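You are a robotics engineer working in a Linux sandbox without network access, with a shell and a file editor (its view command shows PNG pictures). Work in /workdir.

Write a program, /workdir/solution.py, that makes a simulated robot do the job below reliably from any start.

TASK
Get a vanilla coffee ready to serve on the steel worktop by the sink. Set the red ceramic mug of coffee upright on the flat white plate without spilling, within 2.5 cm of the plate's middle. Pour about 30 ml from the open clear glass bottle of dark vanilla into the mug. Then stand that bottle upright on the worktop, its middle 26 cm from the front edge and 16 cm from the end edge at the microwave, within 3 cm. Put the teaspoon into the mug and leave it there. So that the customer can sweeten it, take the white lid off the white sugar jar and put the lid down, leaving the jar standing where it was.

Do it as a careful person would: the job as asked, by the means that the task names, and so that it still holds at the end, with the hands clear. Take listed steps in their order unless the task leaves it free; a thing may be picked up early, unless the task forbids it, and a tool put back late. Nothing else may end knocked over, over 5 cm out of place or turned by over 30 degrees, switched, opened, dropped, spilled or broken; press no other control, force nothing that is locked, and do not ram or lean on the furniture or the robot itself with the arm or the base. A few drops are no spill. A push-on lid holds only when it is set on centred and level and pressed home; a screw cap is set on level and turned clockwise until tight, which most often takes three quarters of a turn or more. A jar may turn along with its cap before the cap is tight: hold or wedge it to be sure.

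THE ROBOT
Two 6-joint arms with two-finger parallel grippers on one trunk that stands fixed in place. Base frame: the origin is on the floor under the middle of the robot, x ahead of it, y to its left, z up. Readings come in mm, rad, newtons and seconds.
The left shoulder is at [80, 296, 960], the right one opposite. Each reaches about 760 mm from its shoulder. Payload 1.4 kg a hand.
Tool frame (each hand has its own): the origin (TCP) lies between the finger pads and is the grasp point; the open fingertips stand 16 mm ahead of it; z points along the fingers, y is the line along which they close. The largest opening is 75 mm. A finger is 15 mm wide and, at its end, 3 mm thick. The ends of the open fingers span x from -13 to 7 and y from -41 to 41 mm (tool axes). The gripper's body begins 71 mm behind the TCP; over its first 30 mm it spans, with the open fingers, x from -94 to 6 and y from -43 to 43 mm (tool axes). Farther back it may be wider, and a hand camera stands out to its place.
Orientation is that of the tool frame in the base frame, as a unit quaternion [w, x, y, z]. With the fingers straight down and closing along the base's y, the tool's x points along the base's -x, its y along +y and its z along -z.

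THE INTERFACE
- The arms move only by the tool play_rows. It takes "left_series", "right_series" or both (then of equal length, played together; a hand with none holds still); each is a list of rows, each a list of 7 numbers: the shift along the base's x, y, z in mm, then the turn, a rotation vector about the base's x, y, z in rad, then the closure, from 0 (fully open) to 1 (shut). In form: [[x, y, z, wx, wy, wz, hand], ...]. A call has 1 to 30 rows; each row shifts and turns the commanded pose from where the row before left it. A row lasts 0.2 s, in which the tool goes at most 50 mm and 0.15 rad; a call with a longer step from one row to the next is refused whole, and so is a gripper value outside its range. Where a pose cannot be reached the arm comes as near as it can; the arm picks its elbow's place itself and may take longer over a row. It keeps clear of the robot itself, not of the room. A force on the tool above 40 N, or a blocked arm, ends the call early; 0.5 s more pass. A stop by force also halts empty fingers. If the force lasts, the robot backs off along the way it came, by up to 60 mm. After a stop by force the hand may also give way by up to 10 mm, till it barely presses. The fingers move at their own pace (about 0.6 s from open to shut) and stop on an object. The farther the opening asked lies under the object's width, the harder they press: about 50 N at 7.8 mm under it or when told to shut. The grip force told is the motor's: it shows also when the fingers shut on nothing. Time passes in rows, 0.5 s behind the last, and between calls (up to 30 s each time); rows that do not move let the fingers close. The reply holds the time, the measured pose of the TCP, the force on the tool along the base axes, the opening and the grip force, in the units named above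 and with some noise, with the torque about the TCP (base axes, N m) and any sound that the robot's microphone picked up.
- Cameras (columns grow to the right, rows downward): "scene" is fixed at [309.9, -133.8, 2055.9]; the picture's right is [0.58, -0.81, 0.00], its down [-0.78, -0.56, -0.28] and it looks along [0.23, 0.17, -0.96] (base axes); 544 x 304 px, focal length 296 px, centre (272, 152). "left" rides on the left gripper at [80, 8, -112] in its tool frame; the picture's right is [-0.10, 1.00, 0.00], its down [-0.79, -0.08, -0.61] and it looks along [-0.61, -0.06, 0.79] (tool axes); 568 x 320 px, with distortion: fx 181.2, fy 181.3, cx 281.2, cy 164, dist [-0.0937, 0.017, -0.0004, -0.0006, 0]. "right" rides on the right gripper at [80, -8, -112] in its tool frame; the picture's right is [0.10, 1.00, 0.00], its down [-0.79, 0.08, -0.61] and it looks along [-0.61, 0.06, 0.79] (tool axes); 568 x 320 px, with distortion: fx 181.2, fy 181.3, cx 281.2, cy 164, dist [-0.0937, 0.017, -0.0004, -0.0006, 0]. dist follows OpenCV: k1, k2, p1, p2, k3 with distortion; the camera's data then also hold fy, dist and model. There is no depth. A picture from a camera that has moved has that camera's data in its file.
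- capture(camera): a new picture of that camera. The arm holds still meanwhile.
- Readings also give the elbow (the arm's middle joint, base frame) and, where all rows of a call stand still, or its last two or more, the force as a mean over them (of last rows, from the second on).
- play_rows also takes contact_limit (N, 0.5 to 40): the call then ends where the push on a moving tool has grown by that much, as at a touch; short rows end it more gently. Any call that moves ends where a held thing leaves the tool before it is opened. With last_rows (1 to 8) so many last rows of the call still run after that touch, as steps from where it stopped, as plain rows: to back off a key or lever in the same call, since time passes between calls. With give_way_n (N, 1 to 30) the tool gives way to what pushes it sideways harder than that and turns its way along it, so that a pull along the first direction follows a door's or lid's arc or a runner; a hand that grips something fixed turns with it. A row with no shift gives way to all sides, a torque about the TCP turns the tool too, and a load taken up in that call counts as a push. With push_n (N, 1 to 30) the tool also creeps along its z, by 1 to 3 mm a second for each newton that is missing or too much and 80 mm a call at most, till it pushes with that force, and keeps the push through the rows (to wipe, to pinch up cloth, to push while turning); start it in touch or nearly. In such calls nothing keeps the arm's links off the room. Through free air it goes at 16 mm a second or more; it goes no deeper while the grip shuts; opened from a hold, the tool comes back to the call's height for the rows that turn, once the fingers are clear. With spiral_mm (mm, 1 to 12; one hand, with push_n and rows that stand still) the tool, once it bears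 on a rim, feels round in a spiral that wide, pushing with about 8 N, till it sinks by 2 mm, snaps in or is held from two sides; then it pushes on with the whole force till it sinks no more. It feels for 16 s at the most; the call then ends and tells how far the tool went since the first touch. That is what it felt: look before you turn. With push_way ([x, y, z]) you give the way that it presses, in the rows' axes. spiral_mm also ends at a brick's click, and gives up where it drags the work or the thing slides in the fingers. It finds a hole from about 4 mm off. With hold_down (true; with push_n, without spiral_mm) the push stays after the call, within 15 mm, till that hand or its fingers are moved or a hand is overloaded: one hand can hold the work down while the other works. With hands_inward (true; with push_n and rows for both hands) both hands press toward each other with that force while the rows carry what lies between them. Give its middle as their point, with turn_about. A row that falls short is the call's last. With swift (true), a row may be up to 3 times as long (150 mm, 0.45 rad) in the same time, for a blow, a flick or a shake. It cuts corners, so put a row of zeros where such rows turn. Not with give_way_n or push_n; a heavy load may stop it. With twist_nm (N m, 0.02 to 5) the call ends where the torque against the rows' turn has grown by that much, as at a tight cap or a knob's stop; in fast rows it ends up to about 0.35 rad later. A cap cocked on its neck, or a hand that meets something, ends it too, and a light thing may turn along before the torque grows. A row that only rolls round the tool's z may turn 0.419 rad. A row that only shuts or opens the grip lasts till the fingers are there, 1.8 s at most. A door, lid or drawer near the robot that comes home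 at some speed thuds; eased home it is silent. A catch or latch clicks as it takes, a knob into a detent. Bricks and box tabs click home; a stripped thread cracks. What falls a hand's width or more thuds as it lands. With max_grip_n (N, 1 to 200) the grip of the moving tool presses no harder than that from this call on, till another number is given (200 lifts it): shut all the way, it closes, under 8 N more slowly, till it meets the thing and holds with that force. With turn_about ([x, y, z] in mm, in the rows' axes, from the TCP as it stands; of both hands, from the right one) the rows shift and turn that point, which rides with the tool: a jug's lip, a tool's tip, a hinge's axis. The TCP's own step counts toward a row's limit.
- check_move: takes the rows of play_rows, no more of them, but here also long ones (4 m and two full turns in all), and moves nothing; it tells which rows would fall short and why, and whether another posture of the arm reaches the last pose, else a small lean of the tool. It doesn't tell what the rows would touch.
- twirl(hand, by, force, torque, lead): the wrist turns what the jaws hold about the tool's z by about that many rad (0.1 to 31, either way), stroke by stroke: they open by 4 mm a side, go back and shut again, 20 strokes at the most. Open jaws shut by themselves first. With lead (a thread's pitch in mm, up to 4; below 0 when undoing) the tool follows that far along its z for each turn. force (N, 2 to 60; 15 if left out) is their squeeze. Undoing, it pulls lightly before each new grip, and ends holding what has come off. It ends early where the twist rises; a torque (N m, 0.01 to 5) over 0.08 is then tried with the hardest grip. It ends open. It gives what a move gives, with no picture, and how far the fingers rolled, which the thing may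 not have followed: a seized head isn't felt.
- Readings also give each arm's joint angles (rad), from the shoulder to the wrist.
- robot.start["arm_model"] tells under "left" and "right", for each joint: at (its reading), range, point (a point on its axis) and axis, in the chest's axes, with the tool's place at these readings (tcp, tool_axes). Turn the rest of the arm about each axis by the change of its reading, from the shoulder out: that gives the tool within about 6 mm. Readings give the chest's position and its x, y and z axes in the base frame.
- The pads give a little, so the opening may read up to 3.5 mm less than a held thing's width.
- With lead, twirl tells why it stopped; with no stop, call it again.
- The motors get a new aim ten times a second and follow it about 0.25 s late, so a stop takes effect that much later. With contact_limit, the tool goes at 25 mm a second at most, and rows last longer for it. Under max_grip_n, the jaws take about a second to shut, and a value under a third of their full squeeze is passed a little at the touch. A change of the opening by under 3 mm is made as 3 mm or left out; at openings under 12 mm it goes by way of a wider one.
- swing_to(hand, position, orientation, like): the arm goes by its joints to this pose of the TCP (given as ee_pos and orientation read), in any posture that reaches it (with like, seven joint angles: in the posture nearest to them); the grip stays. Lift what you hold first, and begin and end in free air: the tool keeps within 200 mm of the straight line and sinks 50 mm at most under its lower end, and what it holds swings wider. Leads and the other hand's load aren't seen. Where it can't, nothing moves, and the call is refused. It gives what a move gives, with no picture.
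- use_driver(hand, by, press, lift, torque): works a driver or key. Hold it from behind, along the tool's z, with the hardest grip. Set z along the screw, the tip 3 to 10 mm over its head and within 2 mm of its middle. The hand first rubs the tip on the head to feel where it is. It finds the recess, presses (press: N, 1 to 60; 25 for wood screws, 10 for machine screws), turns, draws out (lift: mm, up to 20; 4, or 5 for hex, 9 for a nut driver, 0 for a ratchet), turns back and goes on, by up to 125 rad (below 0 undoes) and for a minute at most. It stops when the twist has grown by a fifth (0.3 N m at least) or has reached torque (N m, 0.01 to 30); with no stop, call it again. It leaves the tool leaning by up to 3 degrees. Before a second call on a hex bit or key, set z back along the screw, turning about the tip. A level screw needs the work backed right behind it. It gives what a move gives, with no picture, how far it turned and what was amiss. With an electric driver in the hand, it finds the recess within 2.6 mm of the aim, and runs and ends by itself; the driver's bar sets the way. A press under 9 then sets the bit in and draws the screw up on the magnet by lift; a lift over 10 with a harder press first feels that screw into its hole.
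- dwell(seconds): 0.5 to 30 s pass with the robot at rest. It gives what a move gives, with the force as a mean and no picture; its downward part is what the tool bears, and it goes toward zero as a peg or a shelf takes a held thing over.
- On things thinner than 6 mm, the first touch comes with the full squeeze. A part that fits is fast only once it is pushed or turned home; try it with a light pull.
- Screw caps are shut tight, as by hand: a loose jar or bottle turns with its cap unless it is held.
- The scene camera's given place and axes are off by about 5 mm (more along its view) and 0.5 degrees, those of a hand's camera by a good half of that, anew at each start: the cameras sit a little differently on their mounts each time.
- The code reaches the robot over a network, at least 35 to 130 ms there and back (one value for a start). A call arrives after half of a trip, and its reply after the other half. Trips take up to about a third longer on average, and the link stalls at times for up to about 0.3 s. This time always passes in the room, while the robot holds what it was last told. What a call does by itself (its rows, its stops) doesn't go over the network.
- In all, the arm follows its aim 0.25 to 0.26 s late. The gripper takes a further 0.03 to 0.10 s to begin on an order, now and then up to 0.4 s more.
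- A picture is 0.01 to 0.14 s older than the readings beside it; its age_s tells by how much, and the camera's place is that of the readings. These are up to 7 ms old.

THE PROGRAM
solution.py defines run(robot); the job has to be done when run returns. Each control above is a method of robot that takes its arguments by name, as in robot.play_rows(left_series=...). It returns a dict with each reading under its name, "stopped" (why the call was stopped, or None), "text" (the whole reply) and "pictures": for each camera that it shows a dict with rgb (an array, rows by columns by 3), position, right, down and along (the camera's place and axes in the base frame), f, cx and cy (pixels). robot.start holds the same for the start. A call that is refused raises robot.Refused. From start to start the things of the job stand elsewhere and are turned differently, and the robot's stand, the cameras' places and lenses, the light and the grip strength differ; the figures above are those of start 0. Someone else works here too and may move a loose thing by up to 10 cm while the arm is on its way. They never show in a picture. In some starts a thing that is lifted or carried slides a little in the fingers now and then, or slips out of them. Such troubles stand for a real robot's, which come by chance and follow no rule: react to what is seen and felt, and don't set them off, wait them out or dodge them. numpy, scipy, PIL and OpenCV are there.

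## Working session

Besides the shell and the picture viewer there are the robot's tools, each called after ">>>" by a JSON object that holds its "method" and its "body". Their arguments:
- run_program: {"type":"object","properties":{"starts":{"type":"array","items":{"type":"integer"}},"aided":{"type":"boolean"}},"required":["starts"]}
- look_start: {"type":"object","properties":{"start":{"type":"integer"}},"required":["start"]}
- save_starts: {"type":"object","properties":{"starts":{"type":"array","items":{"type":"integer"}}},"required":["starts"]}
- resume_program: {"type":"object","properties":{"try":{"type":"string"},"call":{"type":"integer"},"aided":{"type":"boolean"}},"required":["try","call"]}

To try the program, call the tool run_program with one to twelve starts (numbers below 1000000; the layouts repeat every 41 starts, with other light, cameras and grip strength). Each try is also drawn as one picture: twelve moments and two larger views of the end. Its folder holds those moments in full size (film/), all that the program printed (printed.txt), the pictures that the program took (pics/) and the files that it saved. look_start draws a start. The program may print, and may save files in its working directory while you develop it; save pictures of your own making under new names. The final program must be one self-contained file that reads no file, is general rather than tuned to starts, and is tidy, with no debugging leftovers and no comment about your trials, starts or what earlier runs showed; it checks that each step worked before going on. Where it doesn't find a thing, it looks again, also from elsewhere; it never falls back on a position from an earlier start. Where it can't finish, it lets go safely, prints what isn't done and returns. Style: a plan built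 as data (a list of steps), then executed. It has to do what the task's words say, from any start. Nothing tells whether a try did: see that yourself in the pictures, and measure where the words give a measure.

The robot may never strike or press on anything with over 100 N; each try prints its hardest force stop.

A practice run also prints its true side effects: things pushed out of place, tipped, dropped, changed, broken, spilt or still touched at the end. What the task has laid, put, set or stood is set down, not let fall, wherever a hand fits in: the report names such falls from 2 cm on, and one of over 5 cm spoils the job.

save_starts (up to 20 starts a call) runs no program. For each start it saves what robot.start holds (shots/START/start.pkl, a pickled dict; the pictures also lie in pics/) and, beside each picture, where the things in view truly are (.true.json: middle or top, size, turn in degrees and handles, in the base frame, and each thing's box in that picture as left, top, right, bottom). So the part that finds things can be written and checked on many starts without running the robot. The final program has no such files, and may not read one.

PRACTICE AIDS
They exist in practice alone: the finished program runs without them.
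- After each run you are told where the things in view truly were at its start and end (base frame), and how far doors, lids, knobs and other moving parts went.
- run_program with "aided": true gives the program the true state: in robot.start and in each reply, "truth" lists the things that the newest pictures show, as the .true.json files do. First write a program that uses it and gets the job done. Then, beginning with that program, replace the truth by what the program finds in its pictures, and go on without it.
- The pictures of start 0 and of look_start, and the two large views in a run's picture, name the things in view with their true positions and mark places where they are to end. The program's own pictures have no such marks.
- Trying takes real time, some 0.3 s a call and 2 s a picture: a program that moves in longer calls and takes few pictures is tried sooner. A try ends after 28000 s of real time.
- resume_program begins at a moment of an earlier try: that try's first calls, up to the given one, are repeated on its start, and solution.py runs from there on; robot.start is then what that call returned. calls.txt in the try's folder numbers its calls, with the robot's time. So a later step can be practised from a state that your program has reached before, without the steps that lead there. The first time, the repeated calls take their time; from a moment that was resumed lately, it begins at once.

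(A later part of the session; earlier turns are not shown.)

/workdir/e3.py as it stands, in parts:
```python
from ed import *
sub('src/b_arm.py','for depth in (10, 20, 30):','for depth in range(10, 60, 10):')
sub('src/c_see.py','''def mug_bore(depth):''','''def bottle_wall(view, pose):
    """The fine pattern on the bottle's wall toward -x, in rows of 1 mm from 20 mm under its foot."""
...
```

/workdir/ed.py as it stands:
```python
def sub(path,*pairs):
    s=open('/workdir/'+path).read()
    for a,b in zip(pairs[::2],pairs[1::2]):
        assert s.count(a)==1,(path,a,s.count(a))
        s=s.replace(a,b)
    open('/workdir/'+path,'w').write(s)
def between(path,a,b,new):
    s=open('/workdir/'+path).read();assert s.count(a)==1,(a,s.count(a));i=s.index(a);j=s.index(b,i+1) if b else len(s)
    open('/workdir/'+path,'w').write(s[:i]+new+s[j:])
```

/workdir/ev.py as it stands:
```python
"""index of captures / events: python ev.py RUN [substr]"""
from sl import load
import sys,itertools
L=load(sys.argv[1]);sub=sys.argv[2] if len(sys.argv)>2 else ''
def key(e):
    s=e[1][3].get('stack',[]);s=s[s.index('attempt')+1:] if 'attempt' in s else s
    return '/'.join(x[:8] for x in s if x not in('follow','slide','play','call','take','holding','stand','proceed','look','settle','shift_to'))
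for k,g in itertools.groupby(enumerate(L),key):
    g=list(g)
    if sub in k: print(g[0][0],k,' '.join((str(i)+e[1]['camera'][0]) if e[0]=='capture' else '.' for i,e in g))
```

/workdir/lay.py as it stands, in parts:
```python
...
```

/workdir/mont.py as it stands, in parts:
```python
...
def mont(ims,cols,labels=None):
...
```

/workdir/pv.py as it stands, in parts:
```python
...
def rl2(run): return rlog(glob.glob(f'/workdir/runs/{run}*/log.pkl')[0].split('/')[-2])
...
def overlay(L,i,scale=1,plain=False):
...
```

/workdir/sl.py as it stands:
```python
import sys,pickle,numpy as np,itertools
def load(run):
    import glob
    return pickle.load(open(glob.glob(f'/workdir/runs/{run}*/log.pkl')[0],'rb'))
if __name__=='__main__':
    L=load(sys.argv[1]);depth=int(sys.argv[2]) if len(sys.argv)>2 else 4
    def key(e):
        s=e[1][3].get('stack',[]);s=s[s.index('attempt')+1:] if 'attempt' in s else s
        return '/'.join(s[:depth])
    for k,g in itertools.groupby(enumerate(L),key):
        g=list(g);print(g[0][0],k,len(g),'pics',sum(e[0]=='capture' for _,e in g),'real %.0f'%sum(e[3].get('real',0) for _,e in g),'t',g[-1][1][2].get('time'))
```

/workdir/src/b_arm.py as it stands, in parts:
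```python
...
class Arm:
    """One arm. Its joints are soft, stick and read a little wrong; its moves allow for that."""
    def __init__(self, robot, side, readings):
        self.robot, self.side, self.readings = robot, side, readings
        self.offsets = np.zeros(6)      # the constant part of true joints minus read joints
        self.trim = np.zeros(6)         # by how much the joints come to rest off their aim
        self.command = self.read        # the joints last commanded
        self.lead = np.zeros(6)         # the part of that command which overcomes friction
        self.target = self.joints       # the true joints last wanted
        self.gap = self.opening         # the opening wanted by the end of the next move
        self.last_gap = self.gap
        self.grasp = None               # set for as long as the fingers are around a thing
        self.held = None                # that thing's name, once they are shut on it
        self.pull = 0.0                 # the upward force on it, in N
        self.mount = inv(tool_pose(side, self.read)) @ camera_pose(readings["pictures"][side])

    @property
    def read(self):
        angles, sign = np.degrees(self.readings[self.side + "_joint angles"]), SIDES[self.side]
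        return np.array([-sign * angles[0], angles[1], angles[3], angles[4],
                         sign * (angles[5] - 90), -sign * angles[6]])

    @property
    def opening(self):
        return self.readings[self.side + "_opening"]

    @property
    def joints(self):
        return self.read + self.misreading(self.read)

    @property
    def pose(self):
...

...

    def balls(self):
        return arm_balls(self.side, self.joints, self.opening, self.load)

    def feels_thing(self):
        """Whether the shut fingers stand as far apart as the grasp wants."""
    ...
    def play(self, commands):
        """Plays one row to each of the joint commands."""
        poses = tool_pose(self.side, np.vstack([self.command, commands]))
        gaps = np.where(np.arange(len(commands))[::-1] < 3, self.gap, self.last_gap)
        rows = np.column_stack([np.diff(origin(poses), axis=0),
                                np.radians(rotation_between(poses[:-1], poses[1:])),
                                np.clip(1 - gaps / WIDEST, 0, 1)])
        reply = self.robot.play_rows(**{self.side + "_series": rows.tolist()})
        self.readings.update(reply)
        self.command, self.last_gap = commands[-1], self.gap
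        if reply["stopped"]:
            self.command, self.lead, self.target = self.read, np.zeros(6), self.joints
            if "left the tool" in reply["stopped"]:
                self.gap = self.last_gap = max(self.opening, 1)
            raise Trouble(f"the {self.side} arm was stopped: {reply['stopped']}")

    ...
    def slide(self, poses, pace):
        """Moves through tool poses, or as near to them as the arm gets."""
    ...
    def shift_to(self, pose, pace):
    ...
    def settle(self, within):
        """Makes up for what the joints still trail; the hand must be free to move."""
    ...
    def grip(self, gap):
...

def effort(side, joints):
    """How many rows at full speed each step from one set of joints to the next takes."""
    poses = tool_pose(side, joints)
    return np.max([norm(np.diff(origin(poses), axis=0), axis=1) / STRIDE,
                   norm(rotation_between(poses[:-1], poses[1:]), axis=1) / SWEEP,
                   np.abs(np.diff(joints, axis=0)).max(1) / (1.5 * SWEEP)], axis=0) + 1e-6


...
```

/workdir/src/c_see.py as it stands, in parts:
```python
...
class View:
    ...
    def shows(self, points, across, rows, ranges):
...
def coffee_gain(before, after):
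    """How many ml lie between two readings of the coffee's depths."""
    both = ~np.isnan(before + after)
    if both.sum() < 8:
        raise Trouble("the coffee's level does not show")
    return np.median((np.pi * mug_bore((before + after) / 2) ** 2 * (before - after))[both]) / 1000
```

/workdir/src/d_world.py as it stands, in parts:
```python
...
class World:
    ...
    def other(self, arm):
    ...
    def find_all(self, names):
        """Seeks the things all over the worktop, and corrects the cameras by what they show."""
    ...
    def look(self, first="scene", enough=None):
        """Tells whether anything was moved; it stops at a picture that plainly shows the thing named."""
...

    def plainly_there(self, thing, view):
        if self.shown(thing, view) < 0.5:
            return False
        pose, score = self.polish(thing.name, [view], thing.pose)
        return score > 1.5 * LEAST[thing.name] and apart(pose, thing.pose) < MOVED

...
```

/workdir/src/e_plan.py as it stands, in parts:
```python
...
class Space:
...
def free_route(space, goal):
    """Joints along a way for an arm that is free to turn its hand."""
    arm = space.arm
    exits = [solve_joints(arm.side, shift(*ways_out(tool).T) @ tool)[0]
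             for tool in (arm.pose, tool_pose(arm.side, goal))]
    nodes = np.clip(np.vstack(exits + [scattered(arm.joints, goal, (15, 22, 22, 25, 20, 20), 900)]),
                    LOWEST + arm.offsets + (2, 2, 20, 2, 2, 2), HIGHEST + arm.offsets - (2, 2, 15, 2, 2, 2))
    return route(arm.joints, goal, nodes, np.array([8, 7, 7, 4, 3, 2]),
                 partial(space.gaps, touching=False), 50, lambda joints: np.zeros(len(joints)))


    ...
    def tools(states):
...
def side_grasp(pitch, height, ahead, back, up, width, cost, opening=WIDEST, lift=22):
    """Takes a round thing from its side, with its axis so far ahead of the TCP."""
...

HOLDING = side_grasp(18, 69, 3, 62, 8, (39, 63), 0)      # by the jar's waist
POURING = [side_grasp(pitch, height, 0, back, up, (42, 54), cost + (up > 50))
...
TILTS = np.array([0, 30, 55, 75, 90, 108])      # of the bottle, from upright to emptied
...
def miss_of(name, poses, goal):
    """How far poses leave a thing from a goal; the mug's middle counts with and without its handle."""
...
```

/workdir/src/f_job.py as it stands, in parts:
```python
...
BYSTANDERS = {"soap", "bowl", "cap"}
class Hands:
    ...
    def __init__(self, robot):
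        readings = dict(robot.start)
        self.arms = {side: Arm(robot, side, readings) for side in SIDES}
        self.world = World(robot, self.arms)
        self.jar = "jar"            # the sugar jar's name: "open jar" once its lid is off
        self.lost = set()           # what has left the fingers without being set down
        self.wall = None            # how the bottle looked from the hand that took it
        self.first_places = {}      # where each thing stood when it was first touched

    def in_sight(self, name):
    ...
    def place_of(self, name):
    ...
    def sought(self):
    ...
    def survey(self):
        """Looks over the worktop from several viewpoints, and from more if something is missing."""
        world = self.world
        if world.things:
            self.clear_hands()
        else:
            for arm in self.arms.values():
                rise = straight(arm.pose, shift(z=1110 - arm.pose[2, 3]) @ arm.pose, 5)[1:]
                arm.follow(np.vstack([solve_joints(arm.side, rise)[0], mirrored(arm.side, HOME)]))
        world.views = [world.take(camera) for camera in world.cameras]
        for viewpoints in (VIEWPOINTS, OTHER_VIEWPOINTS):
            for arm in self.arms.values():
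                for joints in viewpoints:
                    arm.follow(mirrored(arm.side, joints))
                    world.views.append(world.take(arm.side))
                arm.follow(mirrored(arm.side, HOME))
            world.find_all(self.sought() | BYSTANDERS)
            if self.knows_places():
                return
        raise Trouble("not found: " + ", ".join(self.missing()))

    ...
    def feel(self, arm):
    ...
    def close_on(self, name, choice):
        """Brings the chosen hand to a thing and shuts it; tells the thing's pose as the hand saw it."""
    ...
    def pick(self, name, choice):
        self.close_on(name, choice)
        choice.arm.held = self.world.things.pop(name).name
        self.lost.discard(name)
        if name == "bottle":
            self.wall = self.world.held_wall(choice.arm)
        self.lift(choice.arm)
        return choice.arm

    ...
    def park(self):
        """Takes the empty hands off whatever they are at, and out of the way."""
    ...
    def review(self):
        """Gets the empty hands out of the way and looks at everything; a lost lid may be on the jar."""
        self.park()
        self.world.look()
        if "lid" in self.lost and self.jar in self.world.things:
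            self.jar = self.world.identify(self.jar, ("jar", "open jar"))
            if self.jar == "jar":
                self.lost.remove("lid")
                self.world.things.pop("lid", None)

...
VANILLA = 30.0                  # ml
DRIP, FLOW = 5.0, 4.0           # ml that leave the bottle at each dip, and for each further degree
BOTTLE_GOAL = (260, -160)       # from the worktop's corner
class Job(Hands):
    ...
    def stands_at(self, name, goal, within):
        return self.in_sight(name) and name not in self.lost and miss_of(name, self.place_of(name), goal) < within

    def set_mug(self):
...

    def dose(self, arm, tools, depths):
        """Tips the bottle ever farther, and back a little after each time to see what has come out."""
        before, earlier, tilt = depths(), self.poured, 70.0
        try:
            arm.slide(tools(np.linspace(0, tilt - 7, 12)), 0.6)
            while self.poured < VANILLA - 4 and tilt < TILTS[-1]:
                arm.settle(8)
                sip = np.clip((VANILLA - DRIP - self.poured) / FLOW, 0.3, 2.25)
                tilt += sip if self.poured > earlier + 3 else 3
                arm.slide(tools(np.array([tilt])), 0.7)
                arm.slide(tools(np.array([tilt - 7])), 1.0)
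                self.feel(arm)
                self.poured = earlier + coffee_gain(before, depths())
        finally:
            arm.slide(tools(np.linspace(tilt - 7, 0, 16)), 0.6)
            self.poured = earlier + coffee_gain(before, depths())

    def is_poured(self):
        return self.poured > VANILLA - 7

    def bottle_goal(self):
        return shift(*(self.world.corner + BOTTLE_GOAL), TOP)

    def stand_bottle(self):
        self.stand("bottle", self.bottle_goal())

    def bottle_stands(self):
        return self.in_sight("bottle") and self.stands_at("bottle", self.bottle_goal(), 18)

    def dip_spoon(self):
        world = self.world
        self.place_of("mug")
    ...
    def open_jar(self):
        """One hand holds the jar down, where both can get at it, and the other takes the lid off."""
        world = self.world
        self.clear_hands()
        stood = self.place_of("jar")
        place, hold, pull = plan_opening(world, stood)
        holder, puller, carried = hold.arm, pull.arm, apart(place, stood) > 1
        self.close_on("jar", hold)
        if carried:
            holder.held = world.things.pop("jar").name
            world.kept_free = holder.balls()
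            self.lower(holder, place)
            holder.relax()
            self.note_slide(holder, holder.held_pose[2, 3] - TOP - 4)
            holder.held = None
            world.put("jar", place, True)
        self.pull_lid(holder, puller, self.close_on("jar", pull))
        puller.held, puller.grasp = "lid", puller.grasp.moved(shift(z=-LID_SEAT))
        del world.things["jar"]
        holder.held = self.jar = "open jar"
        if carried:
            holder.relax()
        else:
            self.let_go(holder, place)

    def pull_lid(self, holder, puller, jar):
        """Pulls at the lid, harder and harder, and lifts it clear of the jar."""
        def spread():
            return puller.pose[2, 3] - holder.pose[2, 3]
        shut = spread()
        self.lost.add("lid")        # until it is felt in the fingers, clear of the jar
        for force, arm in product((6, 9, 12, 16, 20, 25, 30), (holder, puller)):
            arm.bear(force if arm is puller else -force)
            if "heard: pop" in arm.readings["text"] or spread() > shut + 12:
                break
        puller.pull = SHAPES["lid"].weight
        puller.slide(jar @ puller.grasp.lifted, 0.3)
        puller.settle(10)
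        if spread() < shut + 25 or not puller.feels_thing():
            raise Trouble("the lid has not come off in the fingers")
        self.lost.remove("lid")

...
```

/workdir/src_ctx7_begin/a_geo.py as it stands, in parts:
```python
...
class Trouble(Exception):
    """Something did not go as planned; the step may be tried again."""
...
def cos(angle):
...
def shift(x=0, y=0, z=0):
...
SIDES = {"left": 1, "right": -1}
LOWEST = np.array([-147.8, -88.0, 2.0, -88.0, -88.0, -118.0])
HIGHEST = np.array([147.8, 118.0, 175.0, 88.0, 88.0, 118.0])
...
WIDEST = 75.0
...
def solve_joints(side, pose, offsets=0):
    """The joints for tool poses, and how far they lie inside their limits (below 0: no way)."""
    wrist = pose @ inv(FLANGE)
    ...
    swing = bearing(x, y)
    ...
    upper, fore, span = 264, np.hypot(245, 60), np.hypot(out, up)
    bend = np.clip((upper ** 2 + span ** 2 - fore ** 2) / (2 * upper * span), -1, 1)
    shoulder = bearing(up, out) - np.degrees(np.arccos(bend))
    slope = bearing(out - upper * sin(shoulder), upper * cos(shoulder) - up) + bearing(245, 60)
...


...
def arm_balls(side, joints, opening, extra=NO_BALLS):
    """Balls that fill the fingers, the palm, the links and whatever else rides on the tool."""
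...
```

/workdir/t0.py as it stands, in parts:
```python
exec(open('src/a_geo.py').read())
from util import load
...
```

```bash
cd /workdir; python ev.py 021_start49 open_jar | head -8; cat > t33.py <<'E'
from pv import *
ims=[]
for run,ix in (('021_start49',(196,197,198)),('021_start70',(307,308,309))):
    L=rl2(run)
    for i in ix:
        while L[i][0]!='capture': i+=1
        ims.append(cv2.resize(overlay(L,i,1),(568,320)))
cv2.imwrite('v/a.png',mont(ims,3,list(range(9))))
E
python t33.py; python tr.py 021_start49 184 199 | cut -c1-190;python tr.py 021_start70 296 303 | cut -c1-190
```

```text
174 open_jar/close_on/travel . 175l . 177l . 179l
180 open_jar/close_on . . .
183 open_jar/close_on/grip .
184 open_jar/lower/carry/lift .
185 open_jar/lower/carry/lift/steady .
186 open_jar/lower/carry . .
188 open_jar/lower/touch_do . .
190 open_jar/relax .
184 lower/carry/lift/shift_t l 7 P [ 561.  296. 1011.] miss [3. 1. 9.] [ 0. -2. -0.] cmd-P [ 4. -1. 25.] op 46.6 F [ 0. -0. -4.] pull 2.2 
185 lower/carry/lift/steady/settle l 3 P [ 559.  295. 1006.] miss [ 1. -1.  4.] [-0. -1. -0.] cmd-P [ 2. -2.  3.] op 46.6 F [0. 0. 0.] pull 2.2 
186 lower/carry/proceed l 24 P [ 528.   95. 1000.] miss [ 22. 182.  -1.] [ 0.  0. 47.] cmd-P [ 5. -6. 11.] op 45.4 F [-2.  1. -2.] pull 2.2 
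187 lower/carry/proceed l 24 P [ 503.  -87. 1002.] miss [-4.  0.  1.] [ 0.  1. -0.] cmd-P [-2. -5.  7.] op 45.3 F [-14.   5.  -4.] pull 2.2 
188 lower/touch_d/shift_t l 5 P [506. -90. 981.] miss [-1. -3.  2.] [-1. -0. -1.] cmd-P [-1.  0.  2.] op 45.3 F [ 8. -2.  3.] pull 2.2 
189 lower/touch_d/shift_t l 5 P [506. -89. 979.] miss [ 0. -2. 10.] [-2. -1. -1.] cmd-P [ -2.   3. -25.] op 45.3 F [10. -3.  6.] pull 0.0 
190 relax l 4 P [505. -89. 982.] miss [-1.  0.  2.] [-0. -0. -1.] cmd-P [ 4.  0. -1.] op 45.3 F [1. 0. 1.] pull 0.0 
191 close_o/travel/proceed r 11 P [ 395. -261. 1159.] miss [ 4.  1. -2.] [ 0.  1. -0.] cmd-P [2. 2. 0.] op 75.0 F [-1. -2. -1.] pull 0.0 
192 close_o/travel/proceed/look right
193 close_o/travel/proceed r 6 P [ 452. -204. 1132.] miss [ 1.  1. -1.] [-0.  0. -0.] cmd-P [ 2.  2. -1.] op 75.0 F [-2. -0. -0.] pull 0.0 
194 close_o/travel/proceed/look right
195 close_o/travel/proceed r 5 P [ 488. -154. 1068.] miss [-1. -0. -6.] [0. 1. 0.] cmd-P [ 1.  2. -2.] op 75.0 F [-7.  1. -5.] pull 0.0 
196 close_o/travel/proceed/look right
197 close_o/travel/proceed/look scene
198 close_o/travel/proceed/look left
296 close_o/travel/proceed/look right
297 close_o/shift_t r 5 P [505.  56. 975.] miss [-2.  0. -3.] [0. 1. 0.] cmd-P [ 3.  2. -3.] op 74.8 F [-12.  -3.  -2.] pull 0.0 
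298 close_o/settle r 3 P [511.  55. 978.] miss [ 3. -1. -0.] [ 0. -1. -0.] cmd-P [ 2.  1. 11.] op 74.8 F [ 2.  1. -1.] pull 0.0 
299 close_o/settle r 3 P [506.  56. 979.] miss [-1.  0.  1.] [-0. -0.  0.] cmd-P [-0.  2. 11.] op 74.8 F [ 6.  2. -0.] pull 0.0 
300 close_o/shift_t r 6 P [503.  88. 976.] miss [-0.  1.  2.] [-0.  0.  0.] cmd-P [ 2.  2. -3.] op 74.8 F [-6. -3. -1.] pull 0.0 
301 close_o/grip r 2 P [504.  88. 976.] miss [0. 1. 2.] [0. 0. 0.] cmd-P [ 2.  2. -3.] op 47.8 F [-2. -1.  1.] pull 0.0 
302 close_o/travel/proceed l 10 P [ 380.  268. 1146.] miss [ 2.  1. -4.] [-0.  1.  0.] cmd-P [ 3. -2.  2.] op 75.1 F [-4. -0. -6.] pull 0.0 
```

View /workdir/v/a.png

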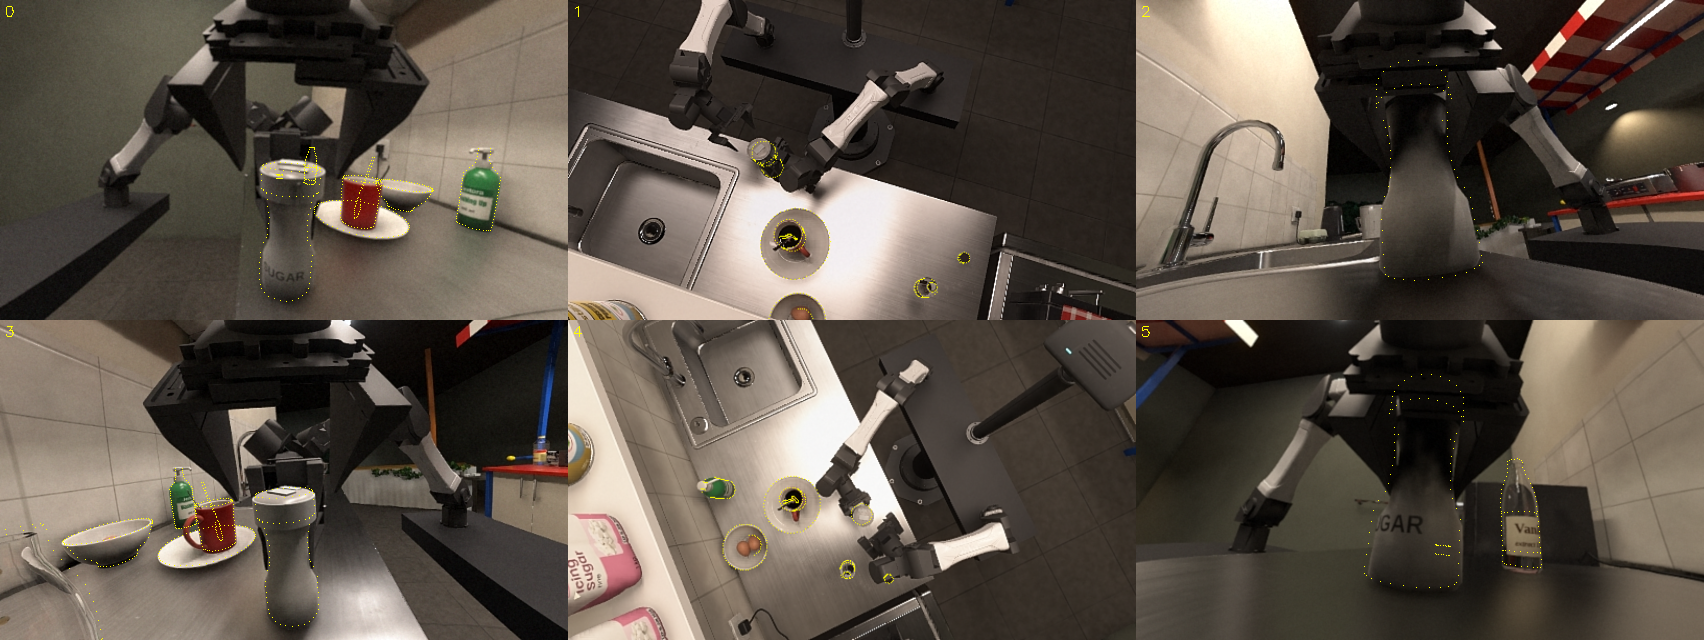

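```bash
cd /workdir; cp -r src src_ctx8_begin; grep -n "other(" src/*.py off.py t20.py dv.py pv.py | cut -c1-140; grep -n "Arm(" *.py | grep -v solution | cut -c1-140; cat off.py
```

```text
src/d_world.py:54:    def other(self, arm):
src/e_plan.py:76:        other = world.other(arm)
src/e_plan.py:421:    best, watcher, mug = Pouring(NO_WAY, None, None), world.other(arm), world.things["mug"].pose
src/e_plan.py:468:        puller, grasp = world.other(holder), grasp.moved(shift(z=LID_SEAT))
src/f_job.py:271:        watcher, (merit, tools, lookout) = world.other(arm), plan(arm, arm.grasp)
src/f_job.py:375:        if self.world.other(arm).held and self.place_aside(arm) is None:
dv.py:16:    L=rlog(run);readings=dict(L[0][2]);arms={s:Arm(None,s,readings) for s in SIDES};f=Feed();w=World(f,arms)
pv.py:7:    rd=dict(L[0][2]);arms={s:Arm(None,s,rd) for s in SIDES};f=Feed();w=World(f,arms)
t9.py:2:L=rlog('016_start0');readings=dict(L[0][2]);arms={s:Arm(None,s,readings) for s in SIDES};f=Feed();w=World(f,arms);st=[]
x1.py:4:    arms=[Arm(robot,s,readings) for s in SIDES]
x2.py:4:    arms={s:Arm(robot,s,readings) for s in SIDES};w=World(robot,arms)
"""offline planner test with a kinematic fake"""
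from dv import *
import dv,pickle,io,contextlib
class Fake:
    class Refused(Exception): pass
    def __init__(s,lay):
        s.start=pickle.load(open(f'shots/{lay}/start.pkl','rb'));s.n=0;s.rows=0;s.notes=[]
    def play_rows(s,**kw):
        (k,rows),=kw.items();side=k.split('_')[0];a=s.job.arms[side];rows=np.array(rows);s.n+=1;s.rows+=len(rows)
        assert len(rows)<=30 and norm(rows[:,:3],axis=1).max()<=50 and norm(rows[:,3:6],axis=1).max()<=.15,(len(rows),norm(rows[:,:3],axis=1).max(),norm(rows[:,3:6],axis=1).max())
        q=sys._getframe(1).f_locals['commands'][-1]-a.lead-a.give(a.target)
        f=sys._getframe(1);st=[]
        while f: st.append(f.f_code.co_name);L=f.f_locals if f.f_code.co_name=='touch_down' else None;f=f.f_back;q=a.read if L and 'depth' in L else q
        if 'open_jar' in st and 'bear' in st and a.pull>8: q=a.read+[0,-3,0,0,0,0]
        sg=SIDES[side];ang=np.radians([-sg*q[0],q[1],0,q[2],q[3],90+sg*q[4],-sg*q[5]])
        op=a.gap if a.gap>0 else (np.mean(a.grasp.width) if a.grasp else 0)
        return {side+'_joint angles':ang,side+'_opening':op,'stopped':None,'text':''}
def sim(lay,seed=0,jit=8):
    rng=np.random.default_rng(seed*100+lay);T=layout(lay);r=Fake(lay);j=Job(r);r.job=j;w=j.world
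    c=np.array(T['brown vanilla cap']['centre'][:2])+[-150,70];w.corner=c
    for n in('plate','mug','jar','bottle','spoon','cap'):
        t=T[NAMES[n]];w.put(n,shift(*(truepos(t,n)+rng.uniform(-jit,jit,2)*(n!='cap')*(seed>0)),TOP)@turn(2,t['yaw'] if n in('mug','spoon') else 0),True)
    w.put('soap',shift(*(c+[550,-600]),TOP),True);w.put('bowl',shift(*(c+[500,-380]),TOP),True)
    tag=''
    if seed>=100:
        for _ in range(int(seed//100)):
            n=rng.choice(['plate','mug','jar','bottle','spoon']);t=w.things[n]
            for k in range(500):
                an=rng.uniform(0,360);p=shift(*(rng.uniform(50,100)*np.array([cos(an),sin(an)])))@t.pose
                own=placed(p,np.vstack([t.shape.posts(),HANDLE_POSTS]) if n=='mug' else t.shape.posts())
                oth=np.vstack([placed(x.pose,x.shape.posts()) for x in w.things.values() if x is not t]+([placed(w.things['mug'].pose,HANDLE_POSTS)] if n!='mug' else [])+([[(*(c+BOTTLE_GOAL),0,25)]] if n!='bottle' else []))
                if ball_gaps(own*(1,1,0,1),oth*(1,1,0,1))>15 and w.on_worktop(own[:,0],own[:,1],own[:,3]).all() and min(norm(origin(p)[:2]-(80,s*296)) for s in(-1,1))<(680 if n=='plate' else 750):
                    t.pose=p;tag+=f'[{n}{origin(p)[:2].round()}]';break
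    for a in j.arms.values():
        a.offsets=rng.normal(size=6)*[.6,.7,.9,2,2.5,3]*(seed>0);a.follow(mirrored(a.side,HOME))
    def look(*a):
        for t in w.things.values(): t.seen=True
        return False
    w.rods=lambda:0;w.held_wall=lambda a:0;dv.slide_between=lambda a,b:0;w.look=look;w.regauge=lambda a:None;w.latest=lambda c:None;w.take=lambda c:None;w.close_up=lambda t,v:t.pose
    d=[50.]
    def cd(v,m): d[0]-=2;return np.full(20,d[0])
    dv.coffee_depths=cd
    out=[];pk=j.close_on
    def close_on(name,ch):
        if ch.arm: out.append(f"{name[:3]}{ch.arm.side[0].upper()}{np.degrees(np.arcsin(-ch.grasp.tool[2,2])):.0f}:{ch.merit:.0f}")
        return pk(name,ch)
    j.close_on=close_on
    t=time.time()
    try:
        for st in PLAN[1:]:
            if not st.is_done(j): st.do(j);j.review()
            assert st.is_done(j),st.words
    except Trouble as e: out.append('FAIL '+st.words[:12]+': '+str(e))
    return j,f"{lay:2d} "+tag+' '.join(out)+f" | {r.n} {r.rows} {time.time()-t:.0f}s"
def main():
    seed=int(sys.argv[1])
    for lay in map(int,sys.argv[2:]): print(sim(lay,seed)[1],flush=True)
def top(w,extra=(),side=False,size=1.0):
    """top view (x up, y left) of things and ball sets"""
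    im=np.full((int(700*size),int(1000*size),3),255,np.uint8)
    def P(x,y): return (int((550-y)*size),int((850-x)*size))
    for p in posts_of(w,None): cv2.circle(im,P(p[0],p[1]),int(p[3]*size),(0,0,0),2 if p[2]>TOP+50 else 1)
    cv2.line(im,P(w.corner[0],w.corner[1]),P(w.corner[0],-500),(0,0,0));cv2.line(im,P(w.corner[0],w.corner[1]),P(900,w.corner[1]),(0,0,0))
    for B,c in extra:
        for b in B.reshape(-1,4): cv2.circle(im,P(b[0],b[1]),int(b[3]*size),c,1)
    return im
def staged(lay,seed=0,upto='mug'):
    rng=np.random.default_rng(seed*100+lay);T=layout(lay);r=Fake(lay);j=Job(r);r.job=j;w=j.world
    c=np.array(T['brown vanilla cap']['centre'][:2])+[-150,70];w.corner=c
    for n in('plate','mug','jar','bottle','spoon','cap'):
        t=T[NAMES[n]];w.put(n,shift(*truepos(t,n),TOP)@turn(2,t['yaw'] if n in('mug','spoon') else 0),True)
    w.put('soap',shift(*(c+[550,-600]),TOP),True);w.put('bowl',shift(*(c+[500,-380]),TOP),True)
    for a in j.arms.values(): a.follow(mirrored(a.side,HOME))
    if upto: w.put('mug',shift(*origin(w.things['plate'].pose)[:2],TOP+9)@turn(2,120),True)
    return j,w,*j.arms.values()
def why(sp,poses):
    q,room=solve_joints(sp.arm.side,poses,sp.arm.offsets)
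    if room.min()<.3:
        i=room.argmin();d=np.minimum(q[i]-LOWEST,HIGHEST-q[i]);return f'j{d.argmin()+1}' if d.min()<.3 else 'far%.0f'%-room.min()
    B=arm_balls(sp.arm.side,q,sp.opening,sp.load).reshape(-1,4);P=B.T[:3];g={}
    for n,b in zip('sink tap beyond trolley micro wall stand mast'.split(),sp.boxes[1:]): g[n]=(box_gap(P,b)-B[:,3]).min()
    for p in sp.posts: g['p%d'%(p[2]-TOP)]=min(g.get('p%d'%(p[2]-TOP),1e3),(post_gap(P,p)-B[:,3]).min())
    g['arm']=ball_gaps(B,sp.others);k=min(g,key=g.get);return f'{k}:{g[k]:.0f}'
if __name__=='__main__': main()
```

```bash
cd /workdir; python - <<'E'
from ed import *
sub('src/a_geo.py',
'LOWEST = np.array([-147.8, -88.0, 2.0, -88.0, -88.0, -118.0])',
'LOWEST = np.array([-147.8, -88.0, 17.0, -88.0, -88.0, -118.0])     # the elbow stays a little bent',
'''    bend = np.clip((upper ** 2 + span ** 2 - fore ** 2) / (2 * upper * span), -1, 1)
''','''    bend = np.clip((upper ** 2 + span ** 2 - fore ** 2) / (2 * upper * span), -1, cos(4))
''')
sub('src/b_arm.py',
'''        self.offsets = np.zeros(6)      # the constant''','''        self.other = None               # the other arm
        self.offsets = np.zeros(6)      # the constant''',
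'''            self.command, self.lead, self.target = self.read, np.zeros(6), self.joints
''','''            for arm in (self, self.other):      # a stop resets the commanded pose of both
                arm.command, arm.lead, arm.target = arm.read, np.zeros(6), arm.joints
''',
'''    def balls(self):
        return arm_balls(self.side, self.joints, self.opening, self.load)
''','''    @property
    def pins(self):
        """Whether the fingers are shut on a thing that stays where it stands."""
        return self.gap == 0 and not self.held

    def balls(self):
        return arm_balls(self.side, self.joints, self.opening, self.load)
''',
'''def effort(side, joints):''','''def both_arms(robot, readings):
    left, right = (Arm(robot, side, readings) for side in SIDES)
    left.other, right.other = right, left
    return {"left": left, "right": right}


def effort(side, joints):''')
sub('src/d_world.py','''    def other(self, arm):
        return next(other for other in self.arms.values() if other is not arm)

''','',
'''    def plainly_there(self, thing, view):
''','''    def plainly_there(self, thing, view):
        if any(arm.pins for arm in self.arms.values()):
            return True
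''')
sub('src/e_plan.py','other = world.other(arm)','other = arm.other','world.other(arm), world','arm.other, world','world.other(holder)','holder.other',
'LOWEST + arm.offsets + (2, 2, 20, 2, 2, 2)','LOWEST + arm.offsets + (2, 2, 8, 2, 2, 2)',
'HOLDING = side_grasp(18, 69, 3, 62, 8, (39, 63), 0)      # by the jar\'s waist',
'HOLDING = side_grasp(18, 69, 5, 60, 8, (39, 63), 0)      # by the jar\'s waist\nWAIST = 50.0        # fingers that stand wider than this on the jar are caught on its lid')
sub('src/f_job.py','world.other(arm), plan','arm.other, plan','self.world.other(arm).held','arm.other.held',
'''        readings = dict(robot.start)
        self.arms = {side: Arm(robot, side, readings) for side in SIDES}
''','''        self.arms = both_arms(robot, dict(robot.start))
''',
'''            world.find_all(self.sought() | BYSTANDERS)
''','''            world.find_all(self.sought() | BYSTANDERS)
            self.check_lid()
''',
'''        """Gets the empty hands out of the way and looks at everything; a lost lid may be on the jar."""
        self.park()
        self.world.look()
        if "lid"''','''        """Gets the empty hands out of the way and looks at everything."""
        self.park()
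        self.world.look()
        self.check_lid()

    def check_lid(self):
        """A lid that is lost may still be on the jar."""
        if "lid"''',
'''        self.lost.discard(name)
''','''        self.lost.discard(name)
        self.in_place.discard(name)
''',
'''        self.wall = None            #''','''        self.in_place = set()       # what has been seen at its goal and not been taken since
        self.wall = None            #''',
'''        return self.in_sight(name) and name not in self.lost and miss_of(name, self.place_of(name), goal) < within
''','''        """Whether a thing is at its goal; once it has been seen there, it takes more to doubt it."""
        if not self.in_sight(name) or name in self.lost:
            return False
        if miss_of(name, self.place_of(name), goal) > within + 10 * (name in self.in_place):
            return False
        self.in_place.add(name)
        return True
''',
'DRIP, FLOW = 5.0, 4.0 ','DRIP, FLOW = 4.0, 5.0 ',
'return self.poured > VANILLA - 7','return self.poured > VANILLA - 4',
'for force, arm in product((6, 9, 12, 16, 20, 25, 30), (holder, puller)):','for force, arm in product((6, 9, 12, 15, 18), (holder, puller)):',
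'''        self.pull_lid(holder, puller, self.close_on("jar", pull))
''','''        self.clear_lid(holder)
        self.pull_lid(holder, puller, self.close_on("jar", pull))
''',
'''    def pull_lid(self''','''    def clear_lid(self, holder):
        """Grips the jar less deeply for as long as the fingers' upper edges are caught on its lid."""
        for _ in range(3):
            if holder.opening > WAIST:
                holder.grip(WIDEST)
                holder.shift_to(shift(*-5 * holder.pose[:2, 2]) @ holder.wanted, 0.25)
                holder.settle(3)
                holder.grip(0)
        if not holder.feels_thing():
            raise Trouble("the fingers have missed the jar")

    def pull_lid(self''')
between('src/f_job.py','    def dose(self','    def is_poured','''    def dose(self, arm, tools, depths):
        """Tips the bottle a little farther each time, and measures what has come out.

        Under the bottle the coffee lies in shadow and is stirred up: there it only shows that
        something has landed. How much that was is read with the bottle drawn away.
        """
        before, earlier, tilt = depths(), self.poured, 76.0
        while not self.is_poured() and tilt < TILTS[-1]:
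            flowing = self.poured > earlier + 3
            step = np.clip((VANILLA - DRIP - self.poured) / FLOW, *((0.5, 2.25) if flowing else (1.5, 3)))
            try:
                arm.slide(tools(np.linspace(0, tilt - 7, 12)), 0.6)
                shaded = None if flowing else depths()
                while tilt < TILTS[-1]:
                    tilt += step
                    arm.settle(8)
                    arm.slide(tools(np.array([tilt])), 0.7)
                    arm.slide(tools(np.array([tilt - 7])), 1.0)
                    self.feel(arm)
                    if flowing or not coffee_gain(shaded, depths()) < 2:
                        break
            finally:
                arm.slide(tools(np.linspace(tilt - 7, 0, 16)), 0.6)
                self.gauge(earlier + coffee_gain(before, depths()))

    def gauge(self, poured):
        if np.isnan(poured):
            raise Trouble("the coffee's level does not show")
        self.poured = poured

''')
sub('src/f_job.py','''        before, earlier, tilt = depths(), self.poured, 76.0
''','''        before, earlier, tilt = depths(), self.poured, 76.0
        self.gauge(earlier + coffee_gain(before, depths()))
''')
sub('src/c_see.py','''    """How many ml lie between two readings of the coffee's depths."""''','''    """How many ml lie between two readings of the coffee's depths; NaN if too little of it shows."""''',
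'''        raise Trouble("the coffee's level does not show")
''','''        return np.nan
''')
sub('dv.py','arms={s:Arm(None,s,readings) for s in SIDES}','arms=both_arms(None,readings)')
sub('pv.py','arms={s:Arm(None,s,rd) for s in SIDES}','arms=both_arms(None,rd)')
E
cat dv.py | head -12; cat build.sh offall.sh
```

```text
import sys,time,glob
from rl import *
from mont import mont
from lay import layout
for f in sorted(glob.glob('/workdir/src/[a-y]_*.py')): exec(compile(open(f).read(),f,'exec'))
np.set_printoptions(precision=1,suppress=True,linewidth=200)
NAMES={'mug':'mug','plate':'side plate','bottle':'vanilla bottle','jar':'sugar jar','cap':'brown vanilla cap','spoon':'teaspoon','lid':'white sugar lid'}
def truepos(t,n):
    c=np.array(t['centre'][:2],float)
    if n=='mug': c-=19*np.array([cos(t['yaw']),sin(t['yaw'])])
    if n=='spoon': c+=48*np.array([cos(t['yaw']),sin(t['yaw'])])
    return c
cd /workdir; cat src/[a-y]_*.py src/z_dev.py > solution.py; python -c "import solution"
export OMP_NUM_THREADS=1 OPENBLAS_NUM_THREADS=1
python off.py $1 $(seq 0 20) > /tmp/o1.txt 2>&1 &
python off.py $1 $(seq 21 40) > /tmp/o2.txt 2>&1; wait; cat /tmp/o1.txt /tmp/o2.txt
```

```bash
cd /workdir; python - <<'E'
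from ed import *
sub('src/f_job.py','''        self.gauge(earlier + coffee_gain(before, depths()))
        while''','''        self.gauge(earlier + coffee_gain(before, before))
        while''')
E
bash build.sh; python off.py 1 0 37 3; (bash offall.sh 2 > /tmp/all2.txt 2>&1 &)
```

```text
 0 mugL35:21 botL22:16 spoR70:23 spoL70:14 jarR18:16 jarL50:16 | 117 890 24s
37 mugR25:19 botL3:7 botR22:13 spoR70:23 spoR90:12 jarL18:12 jarR42:12 | 132 1099 34s
 3 mugR35:20 botL17:14 spoR90:12 jarR18:6 jarL50:6 | 116 974 10s
```

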